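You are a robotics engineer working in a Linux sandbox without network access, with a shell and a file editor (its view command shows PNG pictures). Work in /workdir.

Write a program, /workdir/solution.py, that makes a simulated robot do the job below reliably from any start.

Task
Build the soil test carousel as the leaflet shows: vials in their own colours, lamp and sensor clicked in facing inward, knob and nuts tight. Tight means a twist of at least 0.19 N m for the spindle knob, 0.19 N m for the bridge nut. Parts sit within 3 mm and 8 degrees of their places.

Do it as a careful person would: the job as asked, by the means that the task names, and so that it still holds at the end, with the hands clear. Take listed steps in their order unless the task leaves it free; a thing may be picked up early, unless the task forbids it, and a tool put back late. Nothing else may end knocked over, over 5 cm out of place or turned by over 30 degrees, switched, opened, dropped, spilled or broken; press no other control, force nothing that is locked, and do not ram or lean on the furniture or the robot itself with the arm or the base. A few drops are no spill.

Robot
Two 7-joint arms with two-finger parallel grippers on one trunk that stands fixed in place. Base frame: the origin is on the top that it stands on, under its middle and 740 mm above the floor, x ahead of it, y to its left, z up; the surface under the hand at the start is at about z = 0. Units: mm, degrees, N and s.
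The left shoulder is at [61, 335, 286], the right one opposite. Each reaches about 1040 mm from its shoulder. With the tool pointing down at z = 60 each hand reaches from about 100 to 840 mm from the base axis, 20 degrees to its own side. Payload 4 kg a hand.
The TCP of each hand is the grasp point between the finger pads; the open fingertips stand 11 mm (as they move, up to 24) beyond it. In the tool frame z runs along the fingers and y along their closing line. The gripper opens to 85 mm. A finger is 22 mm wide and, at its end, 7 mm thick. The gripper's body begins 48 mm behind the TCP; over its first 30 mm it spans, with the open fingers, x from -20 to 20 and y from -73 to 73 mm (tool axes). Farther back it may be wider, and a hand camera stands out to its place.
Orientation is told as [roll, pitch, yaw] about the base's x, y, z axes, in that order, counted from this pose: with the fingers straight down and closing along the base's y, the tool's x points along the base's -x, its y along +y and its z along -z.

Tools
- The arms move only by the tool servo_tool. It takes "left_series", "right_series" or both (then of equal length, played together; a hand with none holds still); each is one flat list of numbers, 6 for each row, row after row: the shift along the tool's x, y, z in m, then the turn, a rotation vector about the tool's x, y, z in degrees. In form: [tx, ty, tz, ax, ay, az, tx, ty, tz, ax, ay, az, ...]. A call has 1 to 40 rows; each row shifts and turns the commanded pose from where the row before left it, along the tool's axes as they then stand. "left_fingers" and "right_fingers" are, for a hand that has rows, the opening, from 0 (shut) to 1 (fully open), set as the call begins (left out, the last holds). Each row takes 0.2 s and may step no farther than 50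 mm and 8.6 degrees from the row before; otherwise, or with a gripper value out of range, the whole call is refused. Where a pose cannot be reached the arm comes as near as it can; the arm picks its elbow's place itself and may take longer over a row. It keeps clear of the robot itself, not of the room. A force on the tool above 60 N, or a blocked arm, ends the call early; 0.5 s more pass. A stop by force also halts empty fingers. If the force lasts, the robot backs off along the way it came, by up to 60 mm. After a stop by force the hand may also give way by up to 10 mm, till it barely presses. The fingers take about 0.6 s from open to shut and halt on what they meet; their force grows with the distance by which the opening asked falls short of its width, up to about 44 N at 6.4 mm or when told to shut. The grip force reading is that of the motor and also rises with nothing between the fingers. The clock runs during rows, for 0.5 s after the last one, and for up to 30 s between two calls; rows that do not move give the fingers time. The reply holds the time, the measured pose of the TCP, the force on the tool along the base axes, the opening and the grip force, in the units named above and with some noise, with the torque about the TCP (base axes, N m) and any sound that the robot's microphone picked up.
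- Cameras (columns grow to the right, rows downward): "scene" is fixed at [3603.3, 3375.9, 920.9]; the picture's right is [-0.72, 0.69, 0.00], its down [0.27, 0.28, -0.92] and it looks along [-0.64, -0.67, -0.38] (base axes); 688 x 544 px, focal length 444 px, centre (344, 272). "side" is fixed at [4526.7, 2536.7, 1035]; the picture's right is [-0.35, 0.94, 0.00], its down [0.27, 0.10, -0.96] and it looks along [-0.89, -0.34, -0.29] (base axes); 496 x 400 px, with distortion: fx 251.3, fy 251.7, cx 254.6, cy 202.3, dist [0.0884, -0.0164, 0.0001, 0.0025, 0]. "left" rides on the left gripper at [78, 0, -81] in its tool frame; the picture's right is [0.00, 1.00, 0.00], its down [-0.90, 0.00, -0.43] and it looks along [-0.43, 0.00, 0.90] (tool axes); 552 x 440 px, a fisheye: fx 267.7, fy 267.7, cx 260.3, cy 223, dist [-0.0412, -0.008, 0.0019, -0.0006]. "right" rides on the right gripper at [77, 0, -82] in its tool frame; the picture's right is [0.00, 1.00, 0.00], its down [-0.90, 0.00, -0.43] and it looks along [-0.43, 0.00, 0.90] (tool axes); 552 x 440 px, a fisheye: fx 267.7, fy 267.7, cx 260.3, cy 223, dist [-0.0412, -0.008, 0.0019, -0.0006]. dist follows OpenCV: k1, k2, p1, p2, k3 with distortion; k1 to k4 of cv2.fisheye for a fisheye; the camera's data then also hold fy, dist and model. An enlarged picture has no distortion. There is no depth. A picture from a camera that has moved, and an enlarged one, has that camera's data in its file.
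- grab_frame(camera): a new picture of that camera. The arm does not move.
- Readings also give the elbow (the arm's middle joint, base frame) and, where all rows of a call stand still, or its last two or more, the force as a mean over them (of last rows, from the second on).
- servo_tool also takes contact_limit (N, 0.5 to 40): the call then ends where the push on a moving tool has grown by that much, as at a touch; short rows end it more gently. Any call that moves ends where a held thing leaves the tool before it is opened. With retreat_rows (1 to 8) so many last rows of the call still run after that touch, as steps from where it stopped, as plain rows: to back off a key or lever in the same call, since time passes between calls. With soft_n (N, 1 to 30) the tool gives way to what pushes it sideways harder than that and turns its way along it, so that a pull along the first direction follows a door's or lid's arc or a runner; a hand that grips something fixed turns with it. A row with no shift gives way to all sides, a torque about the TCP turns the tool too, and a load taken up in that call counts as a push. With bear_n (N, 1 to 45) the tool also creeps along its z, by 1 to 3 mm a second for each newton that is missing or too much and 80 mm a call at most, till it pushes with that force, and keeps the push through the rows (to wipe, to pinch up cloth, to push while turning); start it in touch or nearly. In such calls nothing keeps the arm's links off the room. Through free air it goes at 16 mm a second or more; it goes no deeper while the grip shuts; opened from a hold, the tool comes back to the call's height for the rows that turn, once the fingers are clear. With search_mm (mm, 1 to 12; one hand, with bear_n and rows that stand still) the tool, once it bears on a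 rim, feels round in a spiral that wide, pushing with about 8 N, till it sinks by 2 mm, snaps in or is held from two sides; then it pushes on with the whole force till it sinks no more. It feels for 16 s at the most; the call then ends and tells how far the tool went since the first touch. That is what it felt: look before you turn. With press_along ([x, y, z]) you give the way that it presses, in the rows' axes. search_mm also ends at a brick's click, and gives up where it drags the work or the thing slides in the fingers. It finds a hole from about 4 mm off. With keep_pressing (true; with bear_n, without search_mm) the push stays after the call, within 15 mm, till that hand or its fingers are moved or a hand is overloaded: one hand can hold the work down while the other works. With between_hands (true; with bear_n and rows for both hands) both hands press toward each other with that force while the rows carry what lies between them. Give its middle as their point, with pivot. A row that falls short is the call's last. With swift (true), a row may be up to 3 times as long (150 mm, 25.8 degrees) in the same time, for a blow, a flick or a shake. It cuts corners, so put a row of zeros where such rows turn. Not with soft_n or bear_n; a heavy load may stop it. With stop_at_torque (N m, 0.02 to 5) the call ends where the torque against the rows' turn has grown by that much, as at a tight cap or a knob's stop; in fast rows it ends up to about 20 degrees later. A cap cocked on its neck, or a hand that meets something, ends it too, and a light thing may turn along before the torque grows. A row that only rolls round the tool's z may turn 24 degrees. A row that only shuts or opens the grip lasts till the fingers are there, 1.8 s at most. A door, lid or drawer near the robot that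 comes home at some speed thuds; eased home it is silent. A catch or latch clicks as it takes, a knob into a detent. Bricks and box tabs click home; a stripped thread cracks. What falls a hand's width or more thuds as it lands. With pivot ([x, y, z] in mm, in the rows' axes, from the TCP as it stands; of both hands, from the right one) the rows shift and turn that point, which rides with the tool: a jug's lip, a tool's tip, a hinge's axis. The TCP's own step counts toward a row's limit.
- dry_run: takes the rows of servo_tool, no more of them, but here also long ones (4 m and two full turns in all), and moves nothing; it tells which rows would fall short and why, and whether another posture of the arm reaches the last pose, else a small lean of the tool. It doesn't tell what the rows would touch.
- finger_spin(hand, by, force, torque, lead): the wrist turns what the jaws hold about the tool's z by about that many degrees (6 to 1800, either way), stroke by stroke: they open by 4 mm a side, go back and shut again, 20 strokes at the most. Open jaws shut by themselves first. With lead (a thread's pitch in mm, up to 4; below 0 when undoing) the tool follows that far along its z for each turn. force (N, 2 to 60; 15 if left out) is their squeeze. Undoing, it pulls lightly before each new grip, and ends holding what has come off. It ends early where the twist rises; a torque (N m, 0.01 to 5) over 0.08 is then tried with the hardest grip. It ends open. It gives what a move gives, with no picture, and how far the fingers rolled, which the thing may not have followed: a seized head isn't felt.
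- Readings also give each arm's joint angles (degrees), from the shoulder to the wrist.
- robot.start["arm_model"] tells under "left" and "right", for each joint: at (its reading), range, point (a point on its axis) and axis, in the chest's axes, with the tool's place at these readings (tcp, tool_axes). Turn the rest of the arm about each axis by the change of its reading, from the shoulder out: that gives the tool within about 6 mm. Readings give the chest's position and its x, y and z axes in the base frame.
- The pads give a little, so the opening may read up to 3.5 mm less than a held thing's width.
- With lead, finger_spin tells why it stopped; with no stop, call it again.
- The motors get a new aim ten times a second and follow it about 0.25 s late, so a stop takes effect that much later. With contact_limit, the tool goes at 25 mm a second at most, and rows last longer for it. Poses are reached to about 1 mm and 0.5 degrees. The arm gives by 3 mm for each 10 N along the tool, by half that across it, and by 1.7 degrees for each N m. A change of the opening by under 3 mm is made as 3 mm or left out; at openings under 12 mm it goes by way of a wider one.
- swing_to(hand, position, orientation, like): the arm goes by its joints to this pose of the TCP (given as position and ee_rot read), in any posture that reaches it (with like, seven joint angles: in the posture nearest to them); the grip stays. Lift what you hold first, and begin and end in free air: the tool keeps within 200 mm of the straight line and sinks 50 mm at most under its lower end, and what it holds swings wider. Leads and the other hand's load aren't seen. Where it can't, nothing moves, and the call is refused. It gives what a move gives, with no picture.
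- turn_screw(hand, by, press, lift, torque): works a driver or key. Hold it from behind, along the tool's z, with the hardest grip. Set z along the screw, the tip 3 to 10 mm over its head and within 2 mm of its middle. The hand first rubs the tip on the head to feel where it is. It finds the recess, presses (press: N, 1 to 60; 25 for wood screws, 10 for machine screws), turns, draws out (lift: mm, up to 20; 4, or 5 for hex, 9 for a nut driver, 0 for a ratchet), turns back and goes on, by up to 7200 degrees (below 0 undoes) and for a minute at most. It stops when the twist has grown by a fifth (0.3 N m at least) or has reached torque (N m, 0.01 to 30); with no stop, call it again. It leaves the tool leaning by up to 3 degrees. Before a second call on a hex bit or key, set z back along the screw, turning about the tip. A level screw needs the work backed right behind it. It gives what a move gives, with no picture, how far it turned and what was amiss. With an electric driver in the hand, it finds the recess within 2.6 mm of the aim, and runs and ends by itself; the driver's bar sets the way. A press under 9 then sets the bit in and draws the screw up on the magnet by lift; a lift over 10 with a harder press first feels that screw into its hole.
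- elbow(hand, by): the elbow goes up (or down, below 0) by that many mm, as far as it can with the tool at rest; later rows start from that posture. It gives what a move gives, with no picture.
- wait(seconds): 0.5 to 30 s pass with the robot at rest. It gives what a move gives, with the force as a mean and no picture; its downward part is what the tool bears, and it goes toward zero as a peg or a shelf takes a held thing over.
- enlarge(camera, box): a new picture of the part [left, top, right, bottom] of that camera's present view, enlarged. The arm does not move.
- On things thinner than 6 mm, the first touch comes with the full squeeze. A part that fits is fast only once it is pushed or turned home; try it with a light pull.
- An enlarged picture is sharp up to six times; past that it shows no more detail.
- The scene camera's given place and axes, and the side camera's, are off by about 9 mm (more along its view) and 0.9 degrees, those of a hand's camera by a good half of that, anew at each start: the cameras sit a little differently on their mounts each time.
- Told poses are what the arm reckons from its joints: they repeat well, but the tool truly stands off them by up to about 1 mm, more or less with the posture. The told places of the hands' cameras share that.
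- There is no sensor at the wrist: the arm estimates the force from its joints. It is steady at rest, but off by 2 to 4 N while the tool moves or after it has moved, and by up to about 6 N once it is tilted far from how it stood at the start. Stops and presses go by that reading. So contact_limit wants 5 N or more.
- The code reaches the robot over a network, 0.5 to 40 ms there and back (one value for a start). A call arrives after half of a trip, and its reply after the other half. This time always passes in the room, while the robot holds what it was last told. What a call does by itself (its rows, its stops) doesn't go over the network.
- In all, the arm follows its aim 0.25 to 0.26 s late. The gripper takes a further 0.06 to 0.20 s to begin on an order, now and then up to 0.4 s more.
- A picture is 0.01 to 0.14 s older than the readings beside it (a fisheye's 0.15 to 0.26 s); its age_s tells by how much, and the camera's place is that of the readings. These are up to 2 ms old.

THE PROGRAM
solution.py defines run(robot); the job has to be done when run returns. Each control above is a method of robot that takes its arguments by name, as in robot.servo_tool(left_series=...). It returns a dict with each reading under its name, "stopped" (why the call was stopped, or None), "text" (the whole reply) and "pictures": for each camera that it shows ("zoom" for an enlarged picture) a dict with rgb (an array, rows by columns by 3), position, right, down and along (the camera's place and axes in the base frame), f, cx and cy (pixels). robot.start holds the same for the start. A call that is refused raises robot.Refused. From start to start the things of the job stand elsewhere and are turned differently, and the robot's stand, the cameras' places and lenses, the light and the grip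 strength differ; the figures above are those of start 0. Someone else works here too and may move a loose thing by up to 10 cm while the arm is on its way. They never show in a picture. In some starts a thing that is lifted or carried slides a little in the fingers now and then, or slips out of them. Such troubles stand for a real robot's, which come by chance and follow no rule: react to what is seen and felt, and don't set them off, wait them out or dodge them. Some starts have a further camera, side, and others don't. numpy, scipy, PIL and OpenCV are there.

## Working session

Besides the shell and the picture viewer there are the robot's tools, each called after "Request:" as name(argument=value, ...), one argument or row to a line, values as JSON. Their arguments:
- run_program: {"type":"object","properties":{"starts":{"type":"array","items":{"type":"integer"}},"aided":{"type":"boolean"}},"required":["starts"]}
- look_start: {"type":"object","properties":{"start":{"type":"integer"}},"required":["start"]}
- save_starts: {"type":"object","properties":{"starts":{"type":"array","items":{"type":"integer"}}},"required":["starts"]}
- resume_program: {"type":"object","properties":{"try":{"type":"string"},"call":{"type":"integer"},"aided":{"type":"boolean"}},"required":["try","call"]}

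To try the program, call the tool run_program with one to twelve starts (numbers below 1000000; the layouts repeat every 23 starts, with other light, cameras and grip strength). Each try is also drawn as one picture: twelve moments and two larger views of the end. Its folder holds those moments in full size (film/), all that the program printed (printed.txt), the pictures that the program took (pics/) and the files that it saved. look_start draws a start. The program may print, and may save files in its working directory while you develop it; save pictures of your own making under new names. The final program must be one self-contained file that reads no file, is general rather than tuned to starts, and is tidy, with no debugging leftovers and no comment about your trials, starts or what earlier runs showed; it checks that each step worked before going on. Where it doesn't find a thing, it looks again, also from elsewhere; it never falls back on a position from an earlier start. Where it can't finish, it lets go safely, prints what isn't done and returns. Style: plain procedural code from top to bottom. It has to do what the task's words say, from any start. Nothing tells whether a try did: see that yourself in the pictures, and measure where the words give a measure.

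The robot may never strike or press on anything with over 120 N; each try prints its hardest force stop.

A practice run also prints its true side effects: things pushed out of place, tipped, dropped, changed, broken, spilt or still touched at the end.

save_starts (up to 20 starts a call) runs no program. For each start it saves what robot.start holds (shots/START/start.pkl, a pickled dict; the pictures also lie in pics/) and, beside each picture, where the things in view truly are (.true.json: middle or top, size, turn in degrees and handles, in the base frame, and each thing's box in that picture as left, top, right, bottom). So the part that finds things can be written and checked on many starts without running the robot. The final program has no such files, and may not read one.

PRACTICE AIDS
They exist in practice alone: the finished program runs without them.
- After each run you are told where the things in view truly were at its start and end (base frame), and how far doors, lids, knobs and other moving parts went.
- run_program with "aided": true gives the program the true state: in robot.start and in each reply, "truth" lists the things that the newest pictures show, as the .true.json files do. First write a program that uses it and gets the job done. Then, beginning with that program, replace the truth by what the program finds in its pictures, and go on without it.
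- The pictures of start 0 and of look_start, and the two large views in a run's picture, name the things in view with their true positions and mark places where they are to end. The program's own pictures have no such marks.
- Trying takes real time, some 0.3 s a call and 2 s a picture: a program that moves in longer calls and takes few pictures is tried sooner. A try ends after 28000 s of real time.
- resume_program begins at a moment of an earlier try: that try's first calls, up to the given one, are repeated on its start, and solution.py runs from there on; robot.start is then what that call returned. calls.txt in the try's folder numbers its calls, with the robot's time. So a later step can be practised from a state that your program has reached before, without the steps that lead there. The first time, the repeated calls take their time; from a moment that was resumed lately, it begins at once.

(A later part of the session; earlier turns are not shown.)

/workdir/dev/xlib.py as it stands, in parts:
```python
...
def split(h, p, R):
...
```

```bash
cd /workdir; md5sum solution.py final_027.py; ls runs/028_start472; cat dev/fin2.py; python dev/fin2.py runs/028_start*; for d in runs/028_start* runs/027_start*; do echo $d; wc -l $d/calls.txt; done; head -c 1500 runs/028_start472/calls.txt
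```

```text
795270711fc2a7641cce5922019b0779  solution.py
795270711fc2a7641cce5922019b0779  final_027.py
calls.txt
film
film.png
pics
printed.txt
solution.py
import sys,glob,os,cv2,numpy as np
cols=[]
for d in sys.argv[1:]:
    F=sorted(glob.glob(d+'/pics/*_zoom.png'),key=lambda f:int(os.path.basename(f).split('_')[0]))
    c=np.vstack([cv2.resize(cv2.imread(f),(330,330)) for f in F[-3:]])
    cv2.putText(c,d.split('start')[1],(4,22),0,.8,(0,255,255),2); cols.append(c)
cv2.imwrite('/workdir/pics/m.png',np.hstack(cols))
runs/028_start472
806 runs/028_start472/calls.txt
runs/028_start473
1004 runs/028_start473/calls.txt
runs/028_start474
866 runs/028_start474/calls.txt
runs/028_start475
1100 runs/028_start475/calls.txt
runs/028_start477
886 runs/028_start477/calls.txt
runs/028_start478
898 runs/028_start478/calls.txt
runs/027_start234
917 runs/027_start234/calls.txt
runs/027_start235
980 runs/027_start235/calls.txt
runs/027_start237
1017 runs/027_start237/calls.txt
runs/027_start238
939 runs/027_start238/calls.txt
runs/027_start240
1223 runs/027_start240/calls.txt
runs/027_start241
920 runs/027_start241/calls.txt
1 8.2 s servo_tool
2 8.2 s dry_run
3 11.6 s servo_tool
4 11.6 s enlarge
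5 11.6 s dry_run
6 16.1 s servo_tool
7 16.1 s enlarge
8 16.2 s dry_run
9 23.5 s servo_tool
10 23.5 s enlarge
11 23.6 s dry_run
12 29.5 s servo_tool
13 29.5 s enlarge
14 29.6 s dry_run
15 33.6 s servo_tool
16 33.6 s enlarge
17 33.7 s dry_run
18 35.4 s servo_tool
19 35.4 s enlarge
20 35.5 s dry_run
21 38.4 s servo_tool
22 38.4 s enlarge
23 45.6 s servo_tool
24 45.6 s dry_run
25 51.0 s servo_tool
26 51.0 s enlarge
27 51.0 s dry_run
28 55.5 s servo_tool
29 55.5 s enlarge
30 55.6 s dry_run
31 62.1 s servo_tool
32 62.1 s enlarge
33 62.1 s dry_run
34 67.3 s servo_tool
35 67.3 s enlarge
36 67.3 s dry_run
37 72.5 s servo_tool
38 72.5 s enlarge
39 72.5 s dry_run
40 75.6 s servo_tool
41 75.6 s enlarge
42 75.7 s dry_run
43 78.9 s servo_tool
44 78.9 s enlarge
45 81.9 s dry_run
46 86.0 s servo_tool
47 86.0 s enlarge
48 86.1 s dry_run
49 90.6 s servo_tool
50 90.6 s enlarge
51 90.6 s dry_run
52 95.5 s servo_tool
53 95.5 s enlarge
54 95.6 s dry_run
55 102.5 s servo_tool
56 102.5 s enlarge
57 102.8 s dry_run
58 111.3 s servo_tool
59 112.6 s servo_tool
60 112.6 s enlarge
61 112.7 s dry_run
62 119.6 s servo_tool
63 119.6 s enlarge
64 119.6 s dry_run
65 121.3 s servo_tool
66 121.3 s enlarge
67 121.4 s dry_run
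68 126.7 s servo_tool
69 126.7 s enlarge
70 126.8 s dry_run
71 130.5 s servo_tool
72 130.5 s enlarge
73 130.5 s dry_run
74 135.2 s servo_tool
75 135.2 s enlarge
76 135.2 s dry_run
77 137.0 s servo_tool
78 137.0 s enlarge
```

View /workdir/pics/m.png

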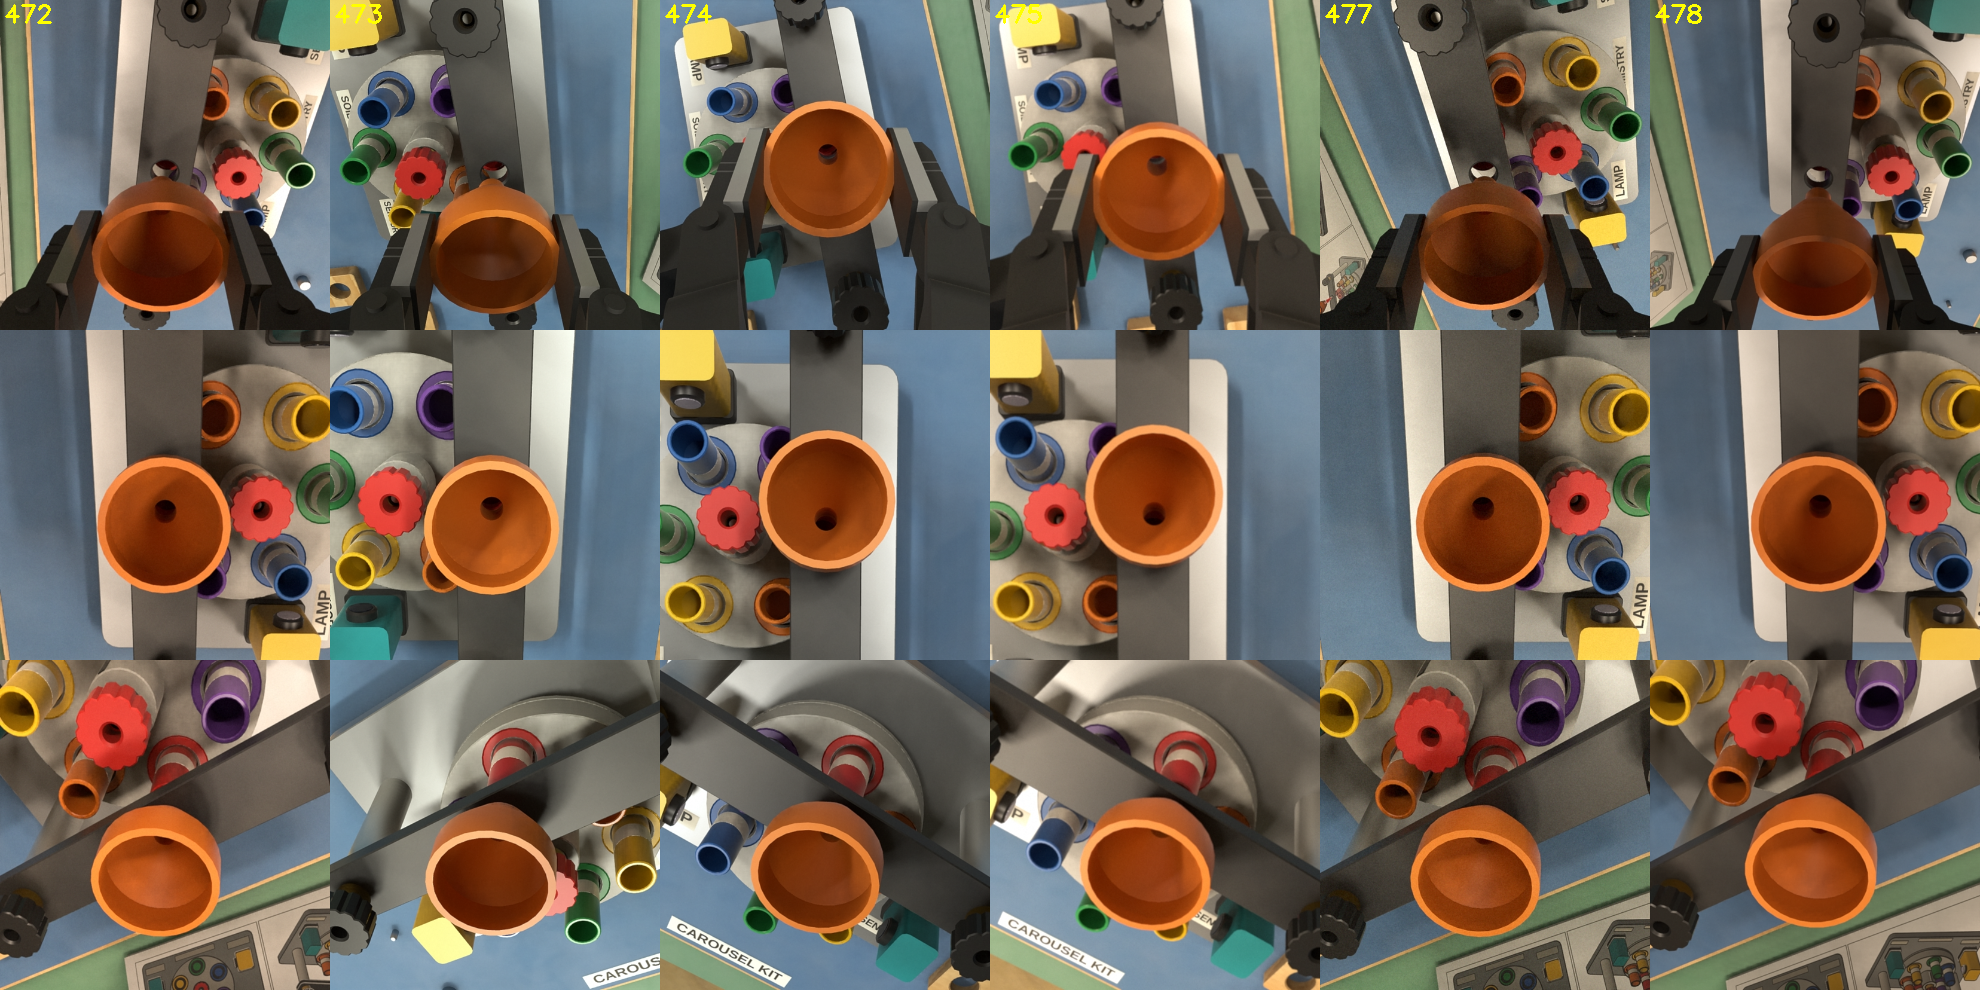

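```bash
cd /workdir; for d in runs/027_start* runs/028_start*; do echo "$d $(md5sum < $d/solution.py | cut -c1-8) $(awk '{print $4}' $d/calls.txt | sort | uniq -c | tr -s ' \n' ' ')"; done; echo; cat runs/028_start475/printed.txt; awk 'NF>4' runs/028_start475/calls.txt | head; ls runs/028_start475/pics | head; ls runs/028_start475/pics | wc -l; ls dev; cat runs/028_start475/pics/$(ls runs/028_start475/pics | grep json | sed -n 50p)
```

```text
runs/027_start234 79527071  174 dry_run 187 enlarge 12 finger_spin 543 servo_tool 1 swing_to 
runs/027_start235 79527071  171 dry_run 185 enlarge 12 finger_spin 612 servo_tool 
runs/027_start237 79527071  180 dry_run 194 enlarge 12 finger_spin 631 servo_tool 
runs/027_start238 79527071  172 dry_run 184 enlarge 12 finger_spin 571 servo_tool 
runs/027_start240 79527071  209 dry_run 221 enlarge 12 finger_spin 780 servo_tool 1 swing_to 
runs/027_start241 79527071  164 dry_run 177 enlarge 12 finger_spin 566 servo_tool 1 swing_to 
runs/028_start472 79527071  148 dry_run 162 enlarge 12 finger_spin 484 servo_tool 
runs/028_start473 79527071  177 dry_run 192 enlarge 12 finger_spin 622 servo_tool 1 swing_to 
runs/028_start474 79527071  162 dry_run 176 enlarge 12 finger_spin 516 servo_tool 
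runs/028_start475 79527071  185 dry_run 198 enlarge 12 finger_spin 704 servo_tool 1 swing_to 
runs/028_start477 79527071  161 dry_run 174 enlarge 12 finger_spin 539 servo_tool 
runs/028_start478 79527071  167 dry_run 173 enlarge 12 finger_spin 544 servo_tool 2 swing_to 

The bearing sits.
The carousel sits.
The knob sits.
The red vial sits.
The purple vial sits.
The blue vial sits.
The green vial sits.
The orange vial sits.
The yellow vial sits.
The lamp sits.
The sensor sits.
The spacer 1 sits.
The spacer 2 sits.
The bridge sits.
The nut 1 sits.
The nut 2 sits.
The funnel sits.
The carousel is built.
000_left.json
000_left.png
000_right.json
000_right.png
000_scene.json
000_scene.png
000_side.json
000_side.png
005_zoom.json
005_zoom.png
404
a1.py
a2.py
a3.py
a4.py
a5.py
a6.py
a7.py
a8.py
a9.py
b1.py
b2.py
b3.py
b4.py
b5.py
ba.py
ba2.pkl
ba2.py
ba3.py
c1.py
c2.py
c3.py
cal.pkl
close0.pkl
close1.pkl
close10.pkl
close12.pkl
close13.pkl
close14.pkl
close19.pkl
close2.pkl
close20.pkl
close3.pkl
close4.pkl
close5.pkl
close7.pkl
close8.pkl
col.pkl
e1.py
e2.py
ed.py
fin.py
fin2.py
g1.py
g2.py
g3.py
g4.py
g5.py
g6.py
g7.py
g8.py
hook.py
k1.py
m29.npy
m52.npy
m6.npy
mk.sh
mont.py
offline.py
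p1.py
plot.py
s1.py
show.sh
sum.py
survey0.pkl
survey1.pkl
survey10.pkl
survey12.pkl
survey13.pkl
survey14.pkl
survey19.pkl
survey2.pkl
survey20.pkl
survey3.pkl
survey4.pkl
survey5.pkl
survey7.pkl
survey8.pkl
t1.py
t10.py
t11.py
t12.py
t13.py
t14.py
t15.py
t16.py
t2.py
t3.py
t4.py
t5.py
t6.py
t7.py
t8.py
t9.py
u1.py
u2.py
u3.py
u4.py
u5.py
u6.py
v1.py
v2.py
v3.py
v4.py
x1.py
x2.py
x3.py
x4.py
x5.py
x6.py
x7.py
x8.py
xlib.py
{"position": [616.5, -89.1, 251.6], "right": [0.4893, -0.8721, -0.0004], "down": [-0.7885, -0.4425, 0.4271], "along": [-0.3726, -0.2086, -0.9042], "f": 583.2, "cx": 269.2, "cy": 182.3, "age_s": 0.215}
```

```bash
cd /workdir; grep -n "^def " solution.py | wc -l; sed -n '/^def run/,$p' solution.py; grep -n "print(" solution.py
```

```text
147
def run(robot):
    prepare(robot)
    for stage in (build, clear_hands):
        try:
            stage()
        except Exception as trouble:
            print(f'Stopped early: {trouble!r}')
    undone = [name for name in SEATS if name not in built]
    print('Not done: ' + ', '.join(undone) + '.' if undone else 'The carousel is built.')
1842:                print(f'The {name} sits.')
1911:            print(f'Stopped early: {trouble!r}')
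1913:    print('Not done: ' + ', '.join(undone) + '.' if undone else 'The carousel is built.')
```

```bash
cd /workdir; cat > dev/sheet.py <<'EOF'
import sys,glob,os,cv2,numpy as np
for d in sys.argv[1:]:
    F=sorted(glob.glob(d+'/pics/*_zoom.png'),key=lambda f:int(os.path.basename(f).split('_')[0]))[14:]
    W=15; S=132
    T=[]
    for f in F:
        t=cv2.resize(cv2.imread(f),(S,S),interpolation=cv2.INTER_AREA)
        cv2.putText(t,os.path.basename(f).split('_')[0],(2,12),0,.42,(0,255,255),1); T.append(t)
    T+=[np.zeros((S,S,3),np.uint8)]*(-len(T)%W)
    cv2.imwrite('/workdir/pics/sheet_%s.png'%d.split('start')[1],np.vstack([np.hstack(T[i:i+W]) for i in range(0,len(T),W)]))
EOF
python dev/sheet.py runs/027_start* runs/028_start*; ls pics/sheet_*; sed -n 1690,1900p solution.py
```

```text
pics/sheet_234.png
pics/sheet_235.png
pics/sheet_237.png
pics/sheet_238.png
pics/sheet_240.png
pics/sheet_241.png
pics/sheet_472.png
pics/sheet_473.png
pics/sheet_474.png
pics/sheet_475.png
pics/sheet_477.png
pics/sheet_478.png

def deliver(move):
    """Carries the part in the hand to its seat, or else to a rest, and lets it go there.

    Tells whether it stayed in the hand until then.
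    """
    hand, name, grasp, width = move['hand'], move['name'], move['grasp'], move['width']
    form, to_seat, searched = shapes[name], True, False
    for _ in range(10):
        goal, rise = move['goal'], move['rise']
        state[hand]['load'] = [carried(inverse(grasp), np.vstack([form['corners'], form['skin'][::5, 0]]))]
        arrived = travel(hand, shift(z=rise) @ goal @ grasp, onward=[goal @ grasp])
        glide(hand, [], rest=2)
        if reading(hand, 'width') < 4:
            state[hand]['load'] = []
            return False
        planned, (grasp, known) = grasp, measured_grasp(hand, name, grasp)
        slide, swing = apart(planned, grasp)
        if not arrived:
            bar(hand, goal @ planned)
        elif move['kind'] == 'seat' and not (known and holding(hand, width)):
            to_seat = False
        elif slide < 3 and swing < 3 and move['kind'] != 'seat':
            if set_down(hand, name, grasp, goal, rise):
                break
        elif slide < 3 and swing < 3:
            seen = seen_goal(hand, name, grasp, goal, rise)
            if seen is None and not searched:
                find_plate()
                searched = True
            elif insert(hand, name, grasp, goal if seen is None else seen, rise):
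                break
            else:
                to_seat = False
        move = best_goal(name, grasp[None], np.array([width]), {hand: np.zeros(1)}, height_maps(), to_seat) or move
    else:
        feel_way(hand, shift(z=-200) @ state[hand]['aim'], 3, 7)
    places[name] = told(hand) @ inverse(grasp)
    if form['screw'] and started(name):
        tighten(hand, name)
        places[name] = seat_of(name)
    let_go(hand, width)
    return True


def carry_out(move):
    """Takes a part, brings it to its goal and looks how it sits there."""
    hand, name = move['hand'], move['name']
    if not reach_for(move) or not close_on(move):
        return
    rise = max(25, clear_height(name, places.pop(name)) + 10)
    fastened.discard(name)
    glide(hand, [shift(z=rise) @ state[hand]['aim']], 6)
    if reading(hand, 'width') > 4 and deliver(move):
        lift_bars()
        find_again(name)
    else:
        find([name], told(hand)[:3, 3] * [1, 1, 0] + 20 * Z)


def press_home(name):
    """Pushes a part that has started in its seat all the way in, with the fingertips on its top."""
    form, rise = shapes[name], misfit(name)[2] + 12
    end = carried(seat_of(name), form['corners'].max(0) * Z) + tip_of(form['press']) * Z
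    poses = np.array([tool_pose(end, heading) for heading in range(0, 360, 15)])
    costs = np.array([burden(hand, poses, np.full(len(poses), form['press'] + NARROW), rise, height_maps(name))
                      + 0.3 * state[hand]['parked'] for hand in HANDS])
    side, number = divmod(costs.argmin(), len(poses))
    hand, over = HANDS[side], shift(z=rise) @ poses[number]
    if np.isinf(costs.min()) or not travel(hand, over, form['press'], onward=[poses[number]]):
        bar(hand, poses[number])
        return
    settle(hand, over)
    idle = reading(hand, 'ft_force')
    feel_way(hand, shift(z=-20) @ state[hand]['aim'], 2, 7)
    for _ in range(30):
        force = reading(hand, 'ft_force') - idle
        above = told(hand)[2, 3] - end[2]
        if force[2] > FIRM_PUSH or 'snap' in state['reply']['text'] or above < -3:
            if -3 < above < 1.2:
                fastened.add(name)
            break
        aside = 0.08 * force[:2] + 0.5 * (end - told(hand)[:3, 3])[:2]
        down = min(8, 1 + 0.25 * (FIRM_PUSH - force[2]))
        glide(hand, [shift(*aside, -down) @ state[hand]['aim']], 3, rest=2, loaded=True)
    glide(hand, [shift(z=-rise) @ over, over], 8)
    places[name] = seat_of(name)
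    find_again(name)


def retighten(name):
    """Screws down a part that stands loose on its thread."""
    move = best_move(name)
    if move and move['kind'] == 'seat' and reach_for(move):
        tighten(move['hand'], name)
        let_go(move['hand'], move['width'])
        places[name] = seat_of(name)
        find_again(name)


# ---------------------------------------------------------------- the steps

def misfit(name):
    """A part's pose, as like its seat as may be, and how far it is from that: aside, above and in angle."""
    form, seat = shapes[name], seat_of(name)
    pose = min(alikes(form, places[name]), key=lambda pose: apart(pose, seat)[1])
    offset = carried(pose, form['centre']) - carried(seat, form['centre'])
    return pose, length(offset[:2]), offset[2], unlike(form, pose, seat)


def started(name):
    """Whether a part that has to be screwed down or pressed home stands in its seat, ready for that."""
    _, aside, above, angle = misfit(name)
    return aside < 4 and -6 < above < shapes[name]['proud'] + 3 and angle < 10 and shapes[name]['proud'] > 0


def sits(name):
    """Whether a part is home: at that height its seat centres it. A pressed one's height was felt, too."""
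    form, (_, aside, above, angle) = shapes[name], misfit(name)
    highest = 2.8 if form['press'] is None else 5
    return aside < 4 and -6 < above < highest and angle < 6 and (name in fastened or not form['proud'])


def next_move(names):
    """The easiest move for one of the parts, or else one that takes a neighbour out of the way."""
    moves = []
    for name in names:
        moves += filter(None, [best_move(name)])
        if moves and moves[-1]['cost'] < 1:
            break
    if moves:
        return min(moves, key=lambda move: move['cost'])
    loose = [name for name in places if name in SEATS and name not in built and name != names[0]]
    loose = sorted((length(centre_of(name) - centre_of(names[0])) - shapes[name]['radius'], name) for name in loose)
    near = [name for distance, name in loose if distance < 110]
    near.sort(key=lambda name: best_move(names[0], without=[name]) is None)
    return next(filter(None, (best_move(name, to_seat=False) for name in near)), None)


def do_step(names):
    """Seats the parts of one step of the leaflet; tells whether all of them sit.

    Where there is no move, or a fastened part seems amiss, it looks again before anything else.
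    """
    doubts = 0
    for _ in range(18 + 4 * len(names)):
        if not find(names):
            return False
        for name in names:
            if name not in built and sits(name):
                places[name] = misfit(name)[0]
                built.add(name)
                print(f'The {name} sits.')
        left = [name for name in names if name not in built]
        if not left:
            return True
        loose = next(filter(started, left), None)
        if loose:
            (retighten if shapes[loose]['screw'] else press_home)(loose)
        elif (fastened.isdisjoint(left) or doubts > 1) and (move := next_move(left)):
            carry_out(move)
        elif doubts < 4:
            doubts += 1
            lift_bars()
            for name in left:
                find_again(name)
        else:
            break
    return False


# ---------------------------------------------------------------- the job

def prepare(robot):
    state.update(robot=robot, reply=robot.start)
    for hand in HANDS:
        state[hand] = dict(mount=STILL, aim=told(hand), parked=False, balked=0, barred=[], load=[])
        state[hand]['lens'] = view_of(hand, robot.start['pictures'][hand])
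    shapes.update(board=board_shape(), plate=plate_shape(), surroundings=surroundings_shape(), robot=robot_shape(),
                  bearing=bearing_shape(), carousel=carousel_shape(), knob=nut_shape('red'), bridge=bridge_shape(),
                  lamp=module_shape('yellow'), sensor=module_shape('teal'), funnel=funnel_shape())
    places['robot'] = STILL
    shapes.update({f'{colour} vial': vial_shape(colour) for colour in RING_ANGLE})
    for number in (1, 2):
        shapes.update({f'spacer {number}': spacer_shape(), f'nut {number}': nut_shape('black')})


def sort_pairs():
    """Gives each of two like parts the post on its own side."""
    for first, second in [('spacer 1', 'spacer 2'), ('nut 1', 'nut 2')]:
        if first in places and second in places and across_kit(centre_of(first)) > across_kit(centre_of(second)):
            places[first], places[second] = places[second], places[first]


def build():
    if find_kit():
        find_leaflet()
        find(list(SEATS))
        sort_pairs()
        for step in STEPS:
            if not do_step(step):
                return


def clear_hands():
    """Lowers what a hand still holds until it touches, lets it go, and takes both hands away."""
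    for hand in HANDS:
        state[hand]['aim'] = told(hand)
        if state[hand]['load']:
            feel_way(hand, shift(z=-400) @ state[hand]['aim'], 3, 7)
            let_go(hand, reading(hand, 'width'))
```

View /workdir/pics/sheet_475.png

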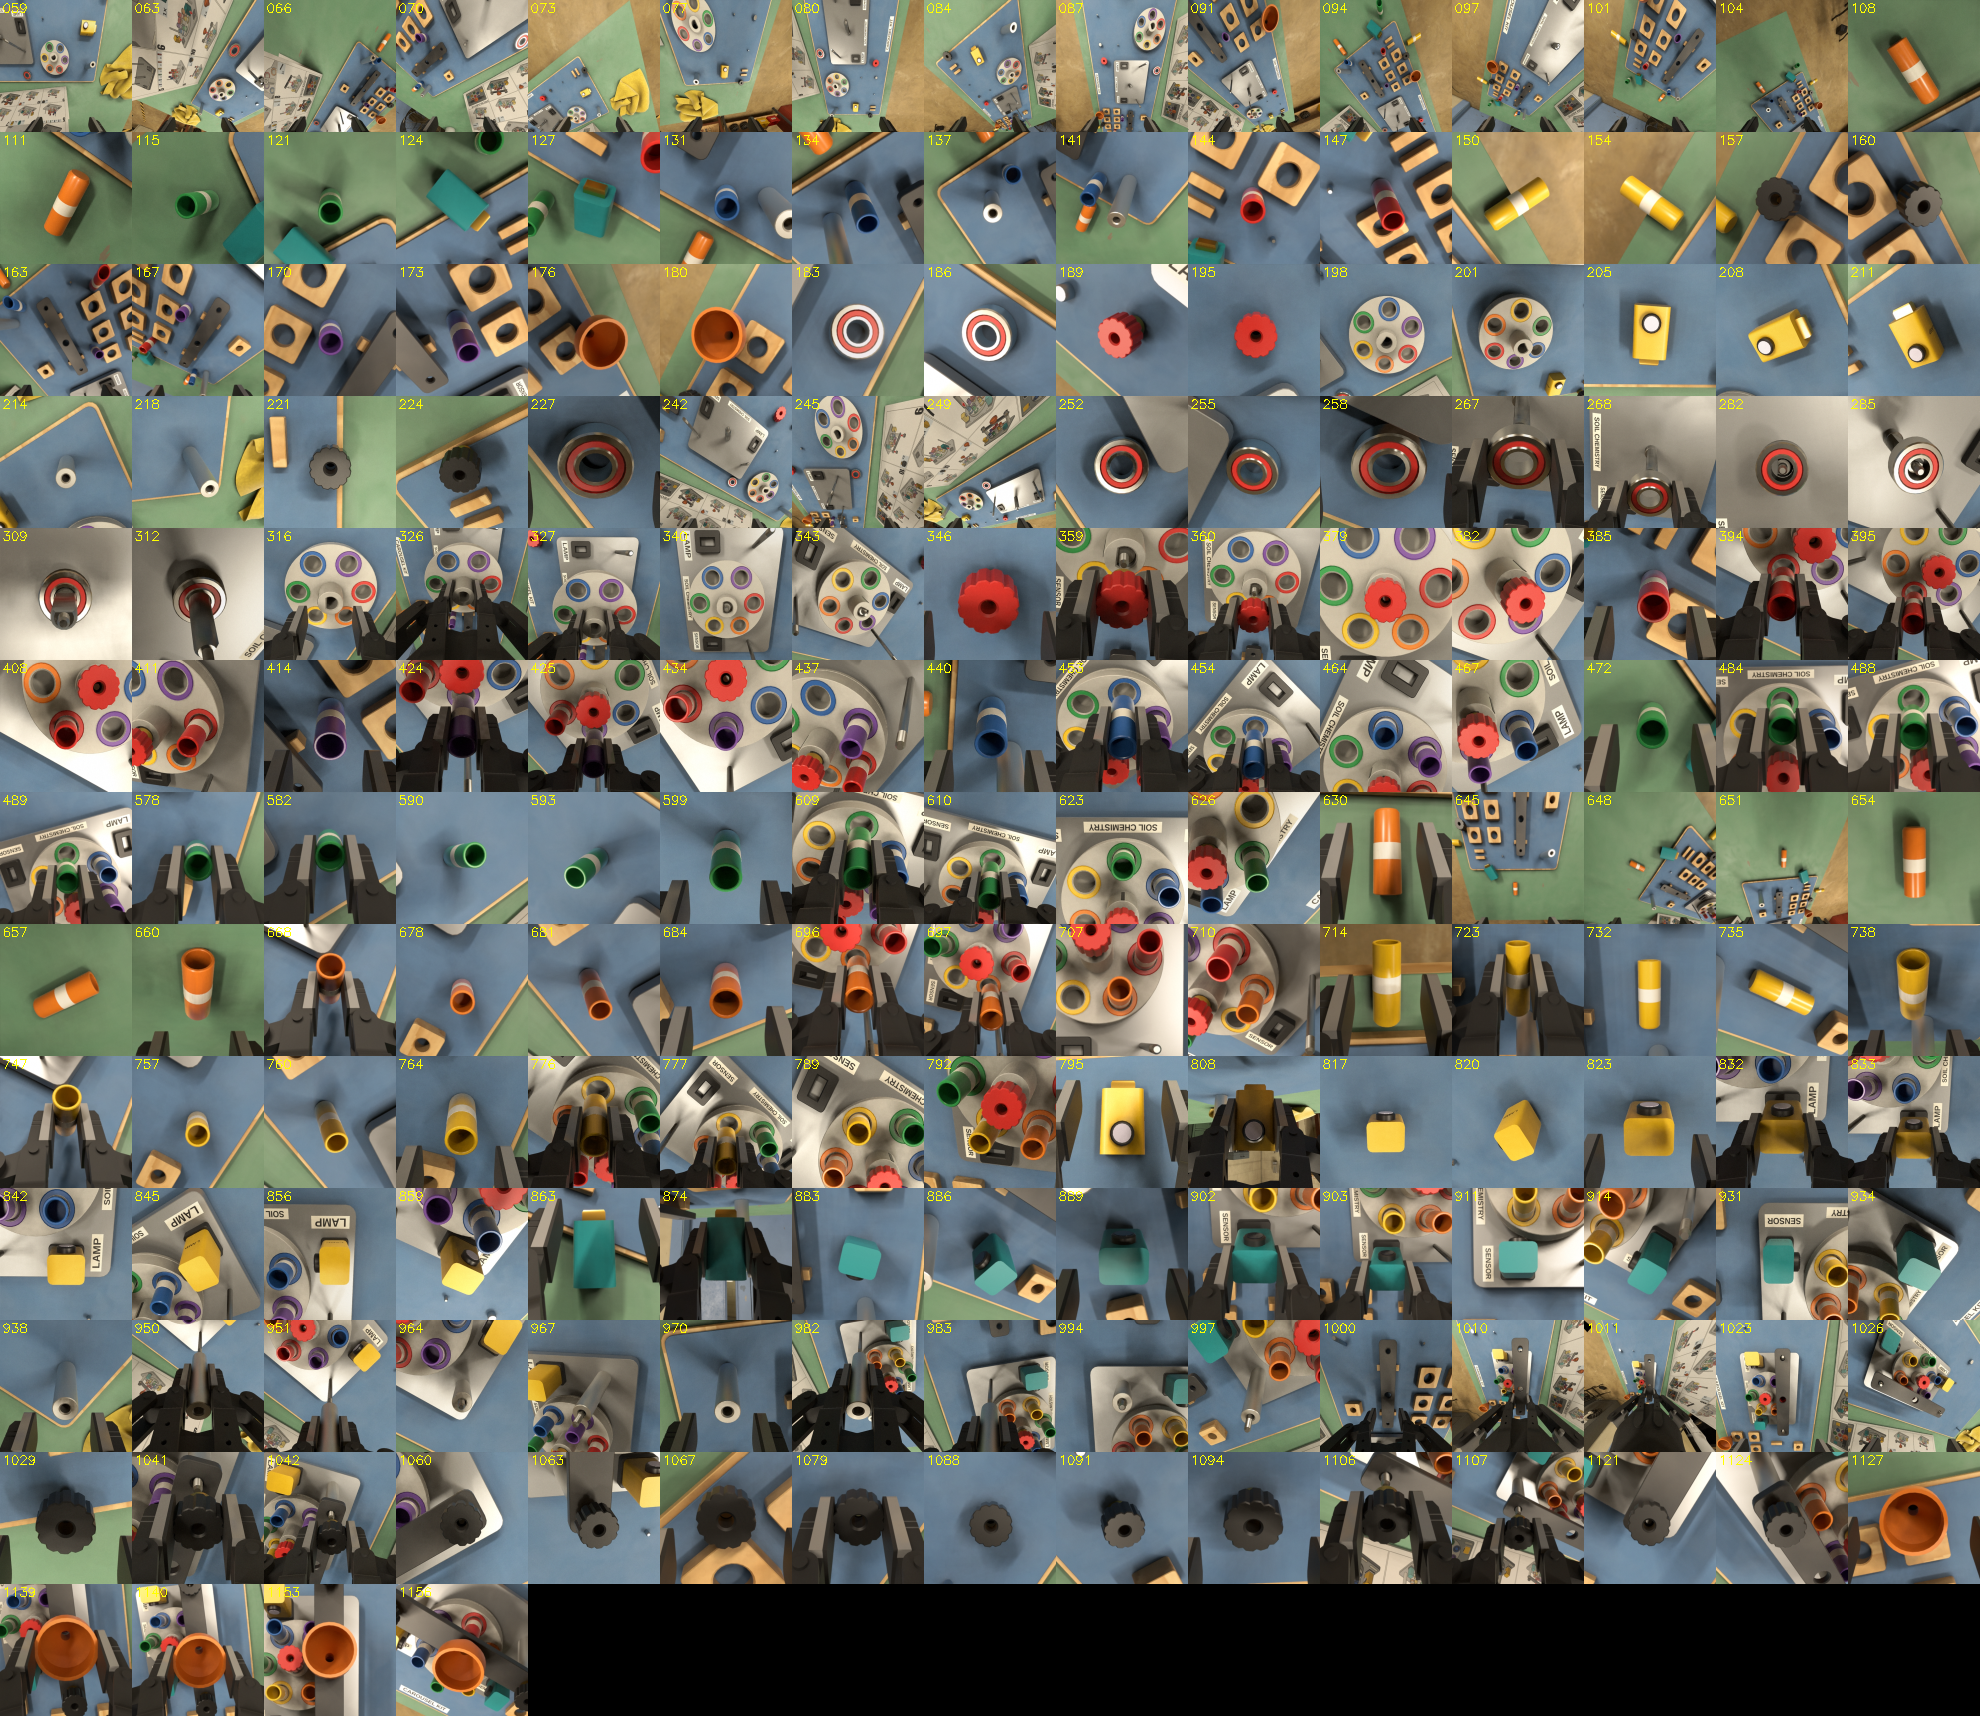

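View /workdir/pics/sheet_472.png

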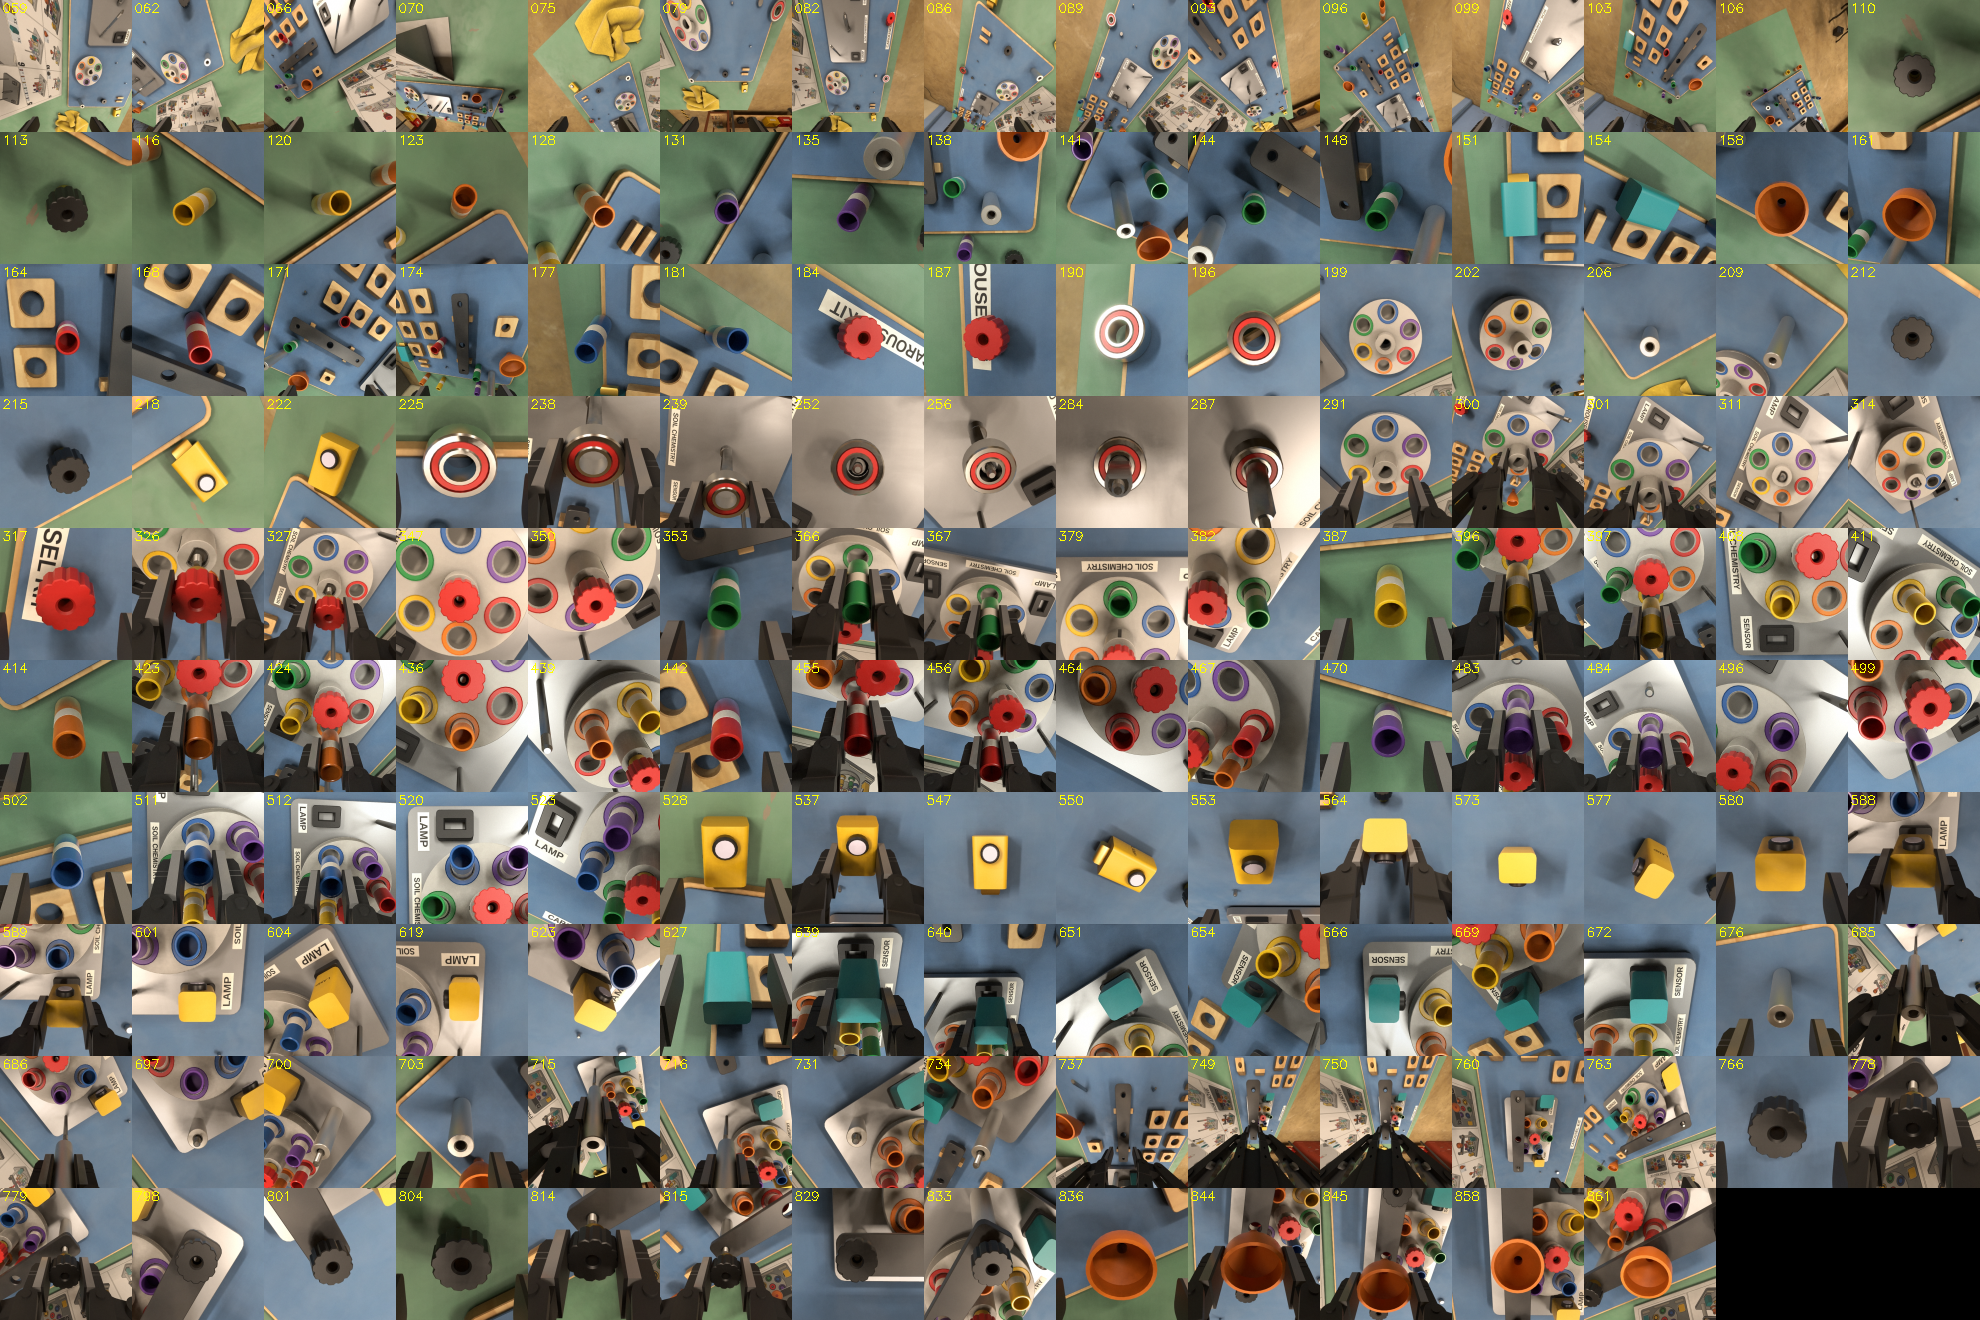

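View /workdir/pics/sheet_473.png

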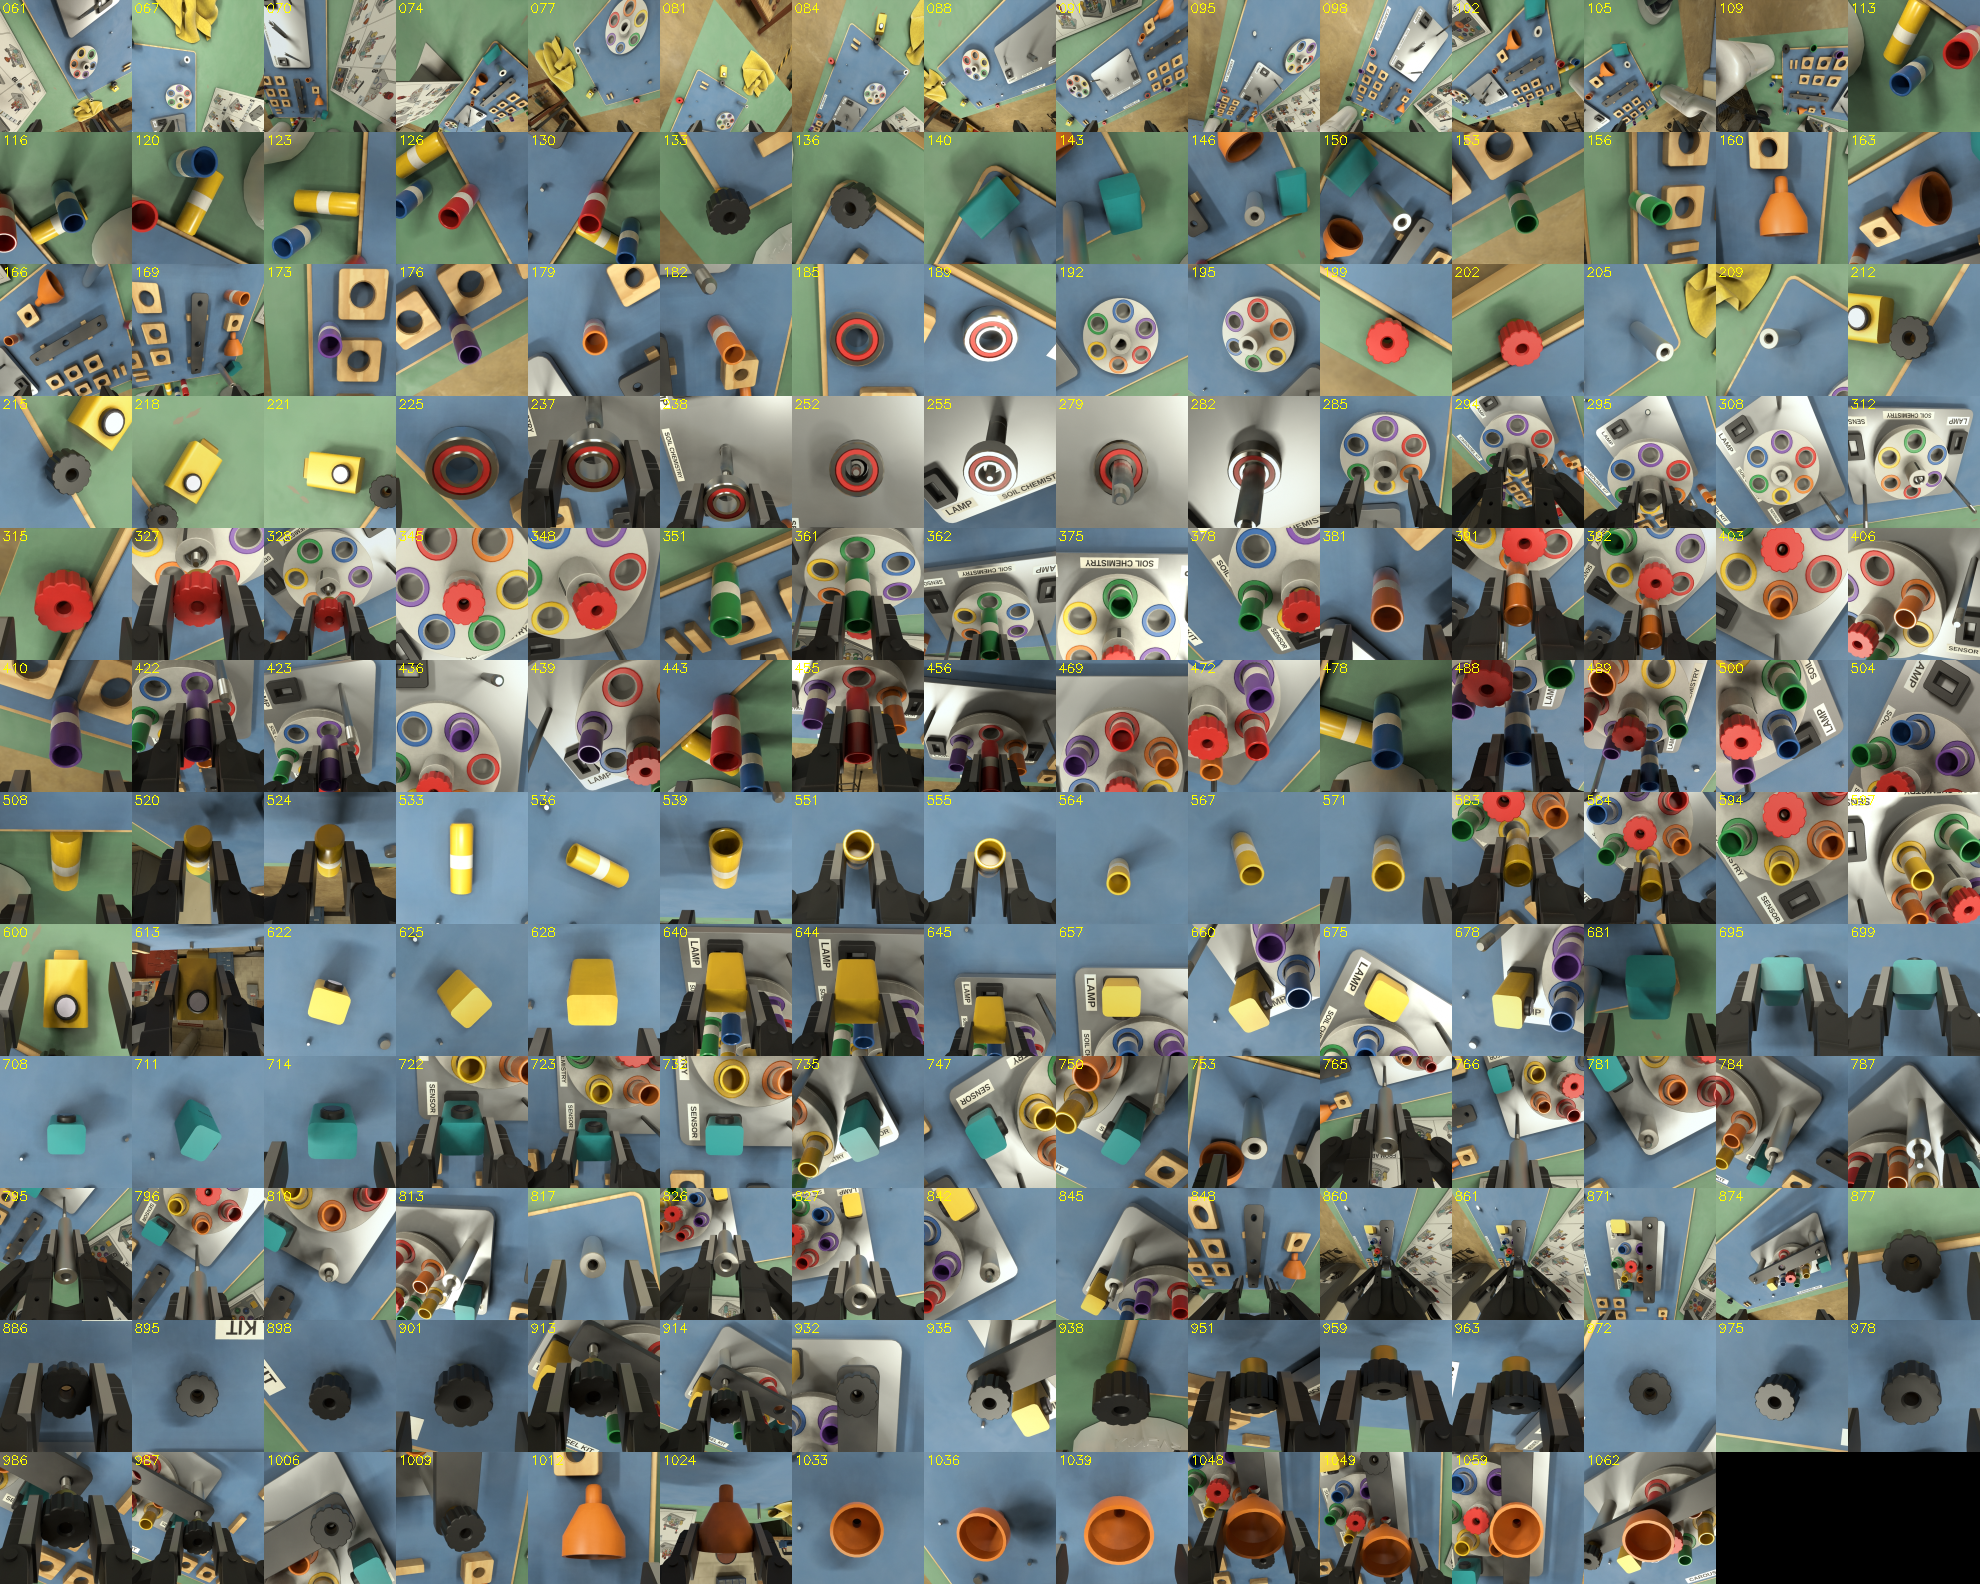

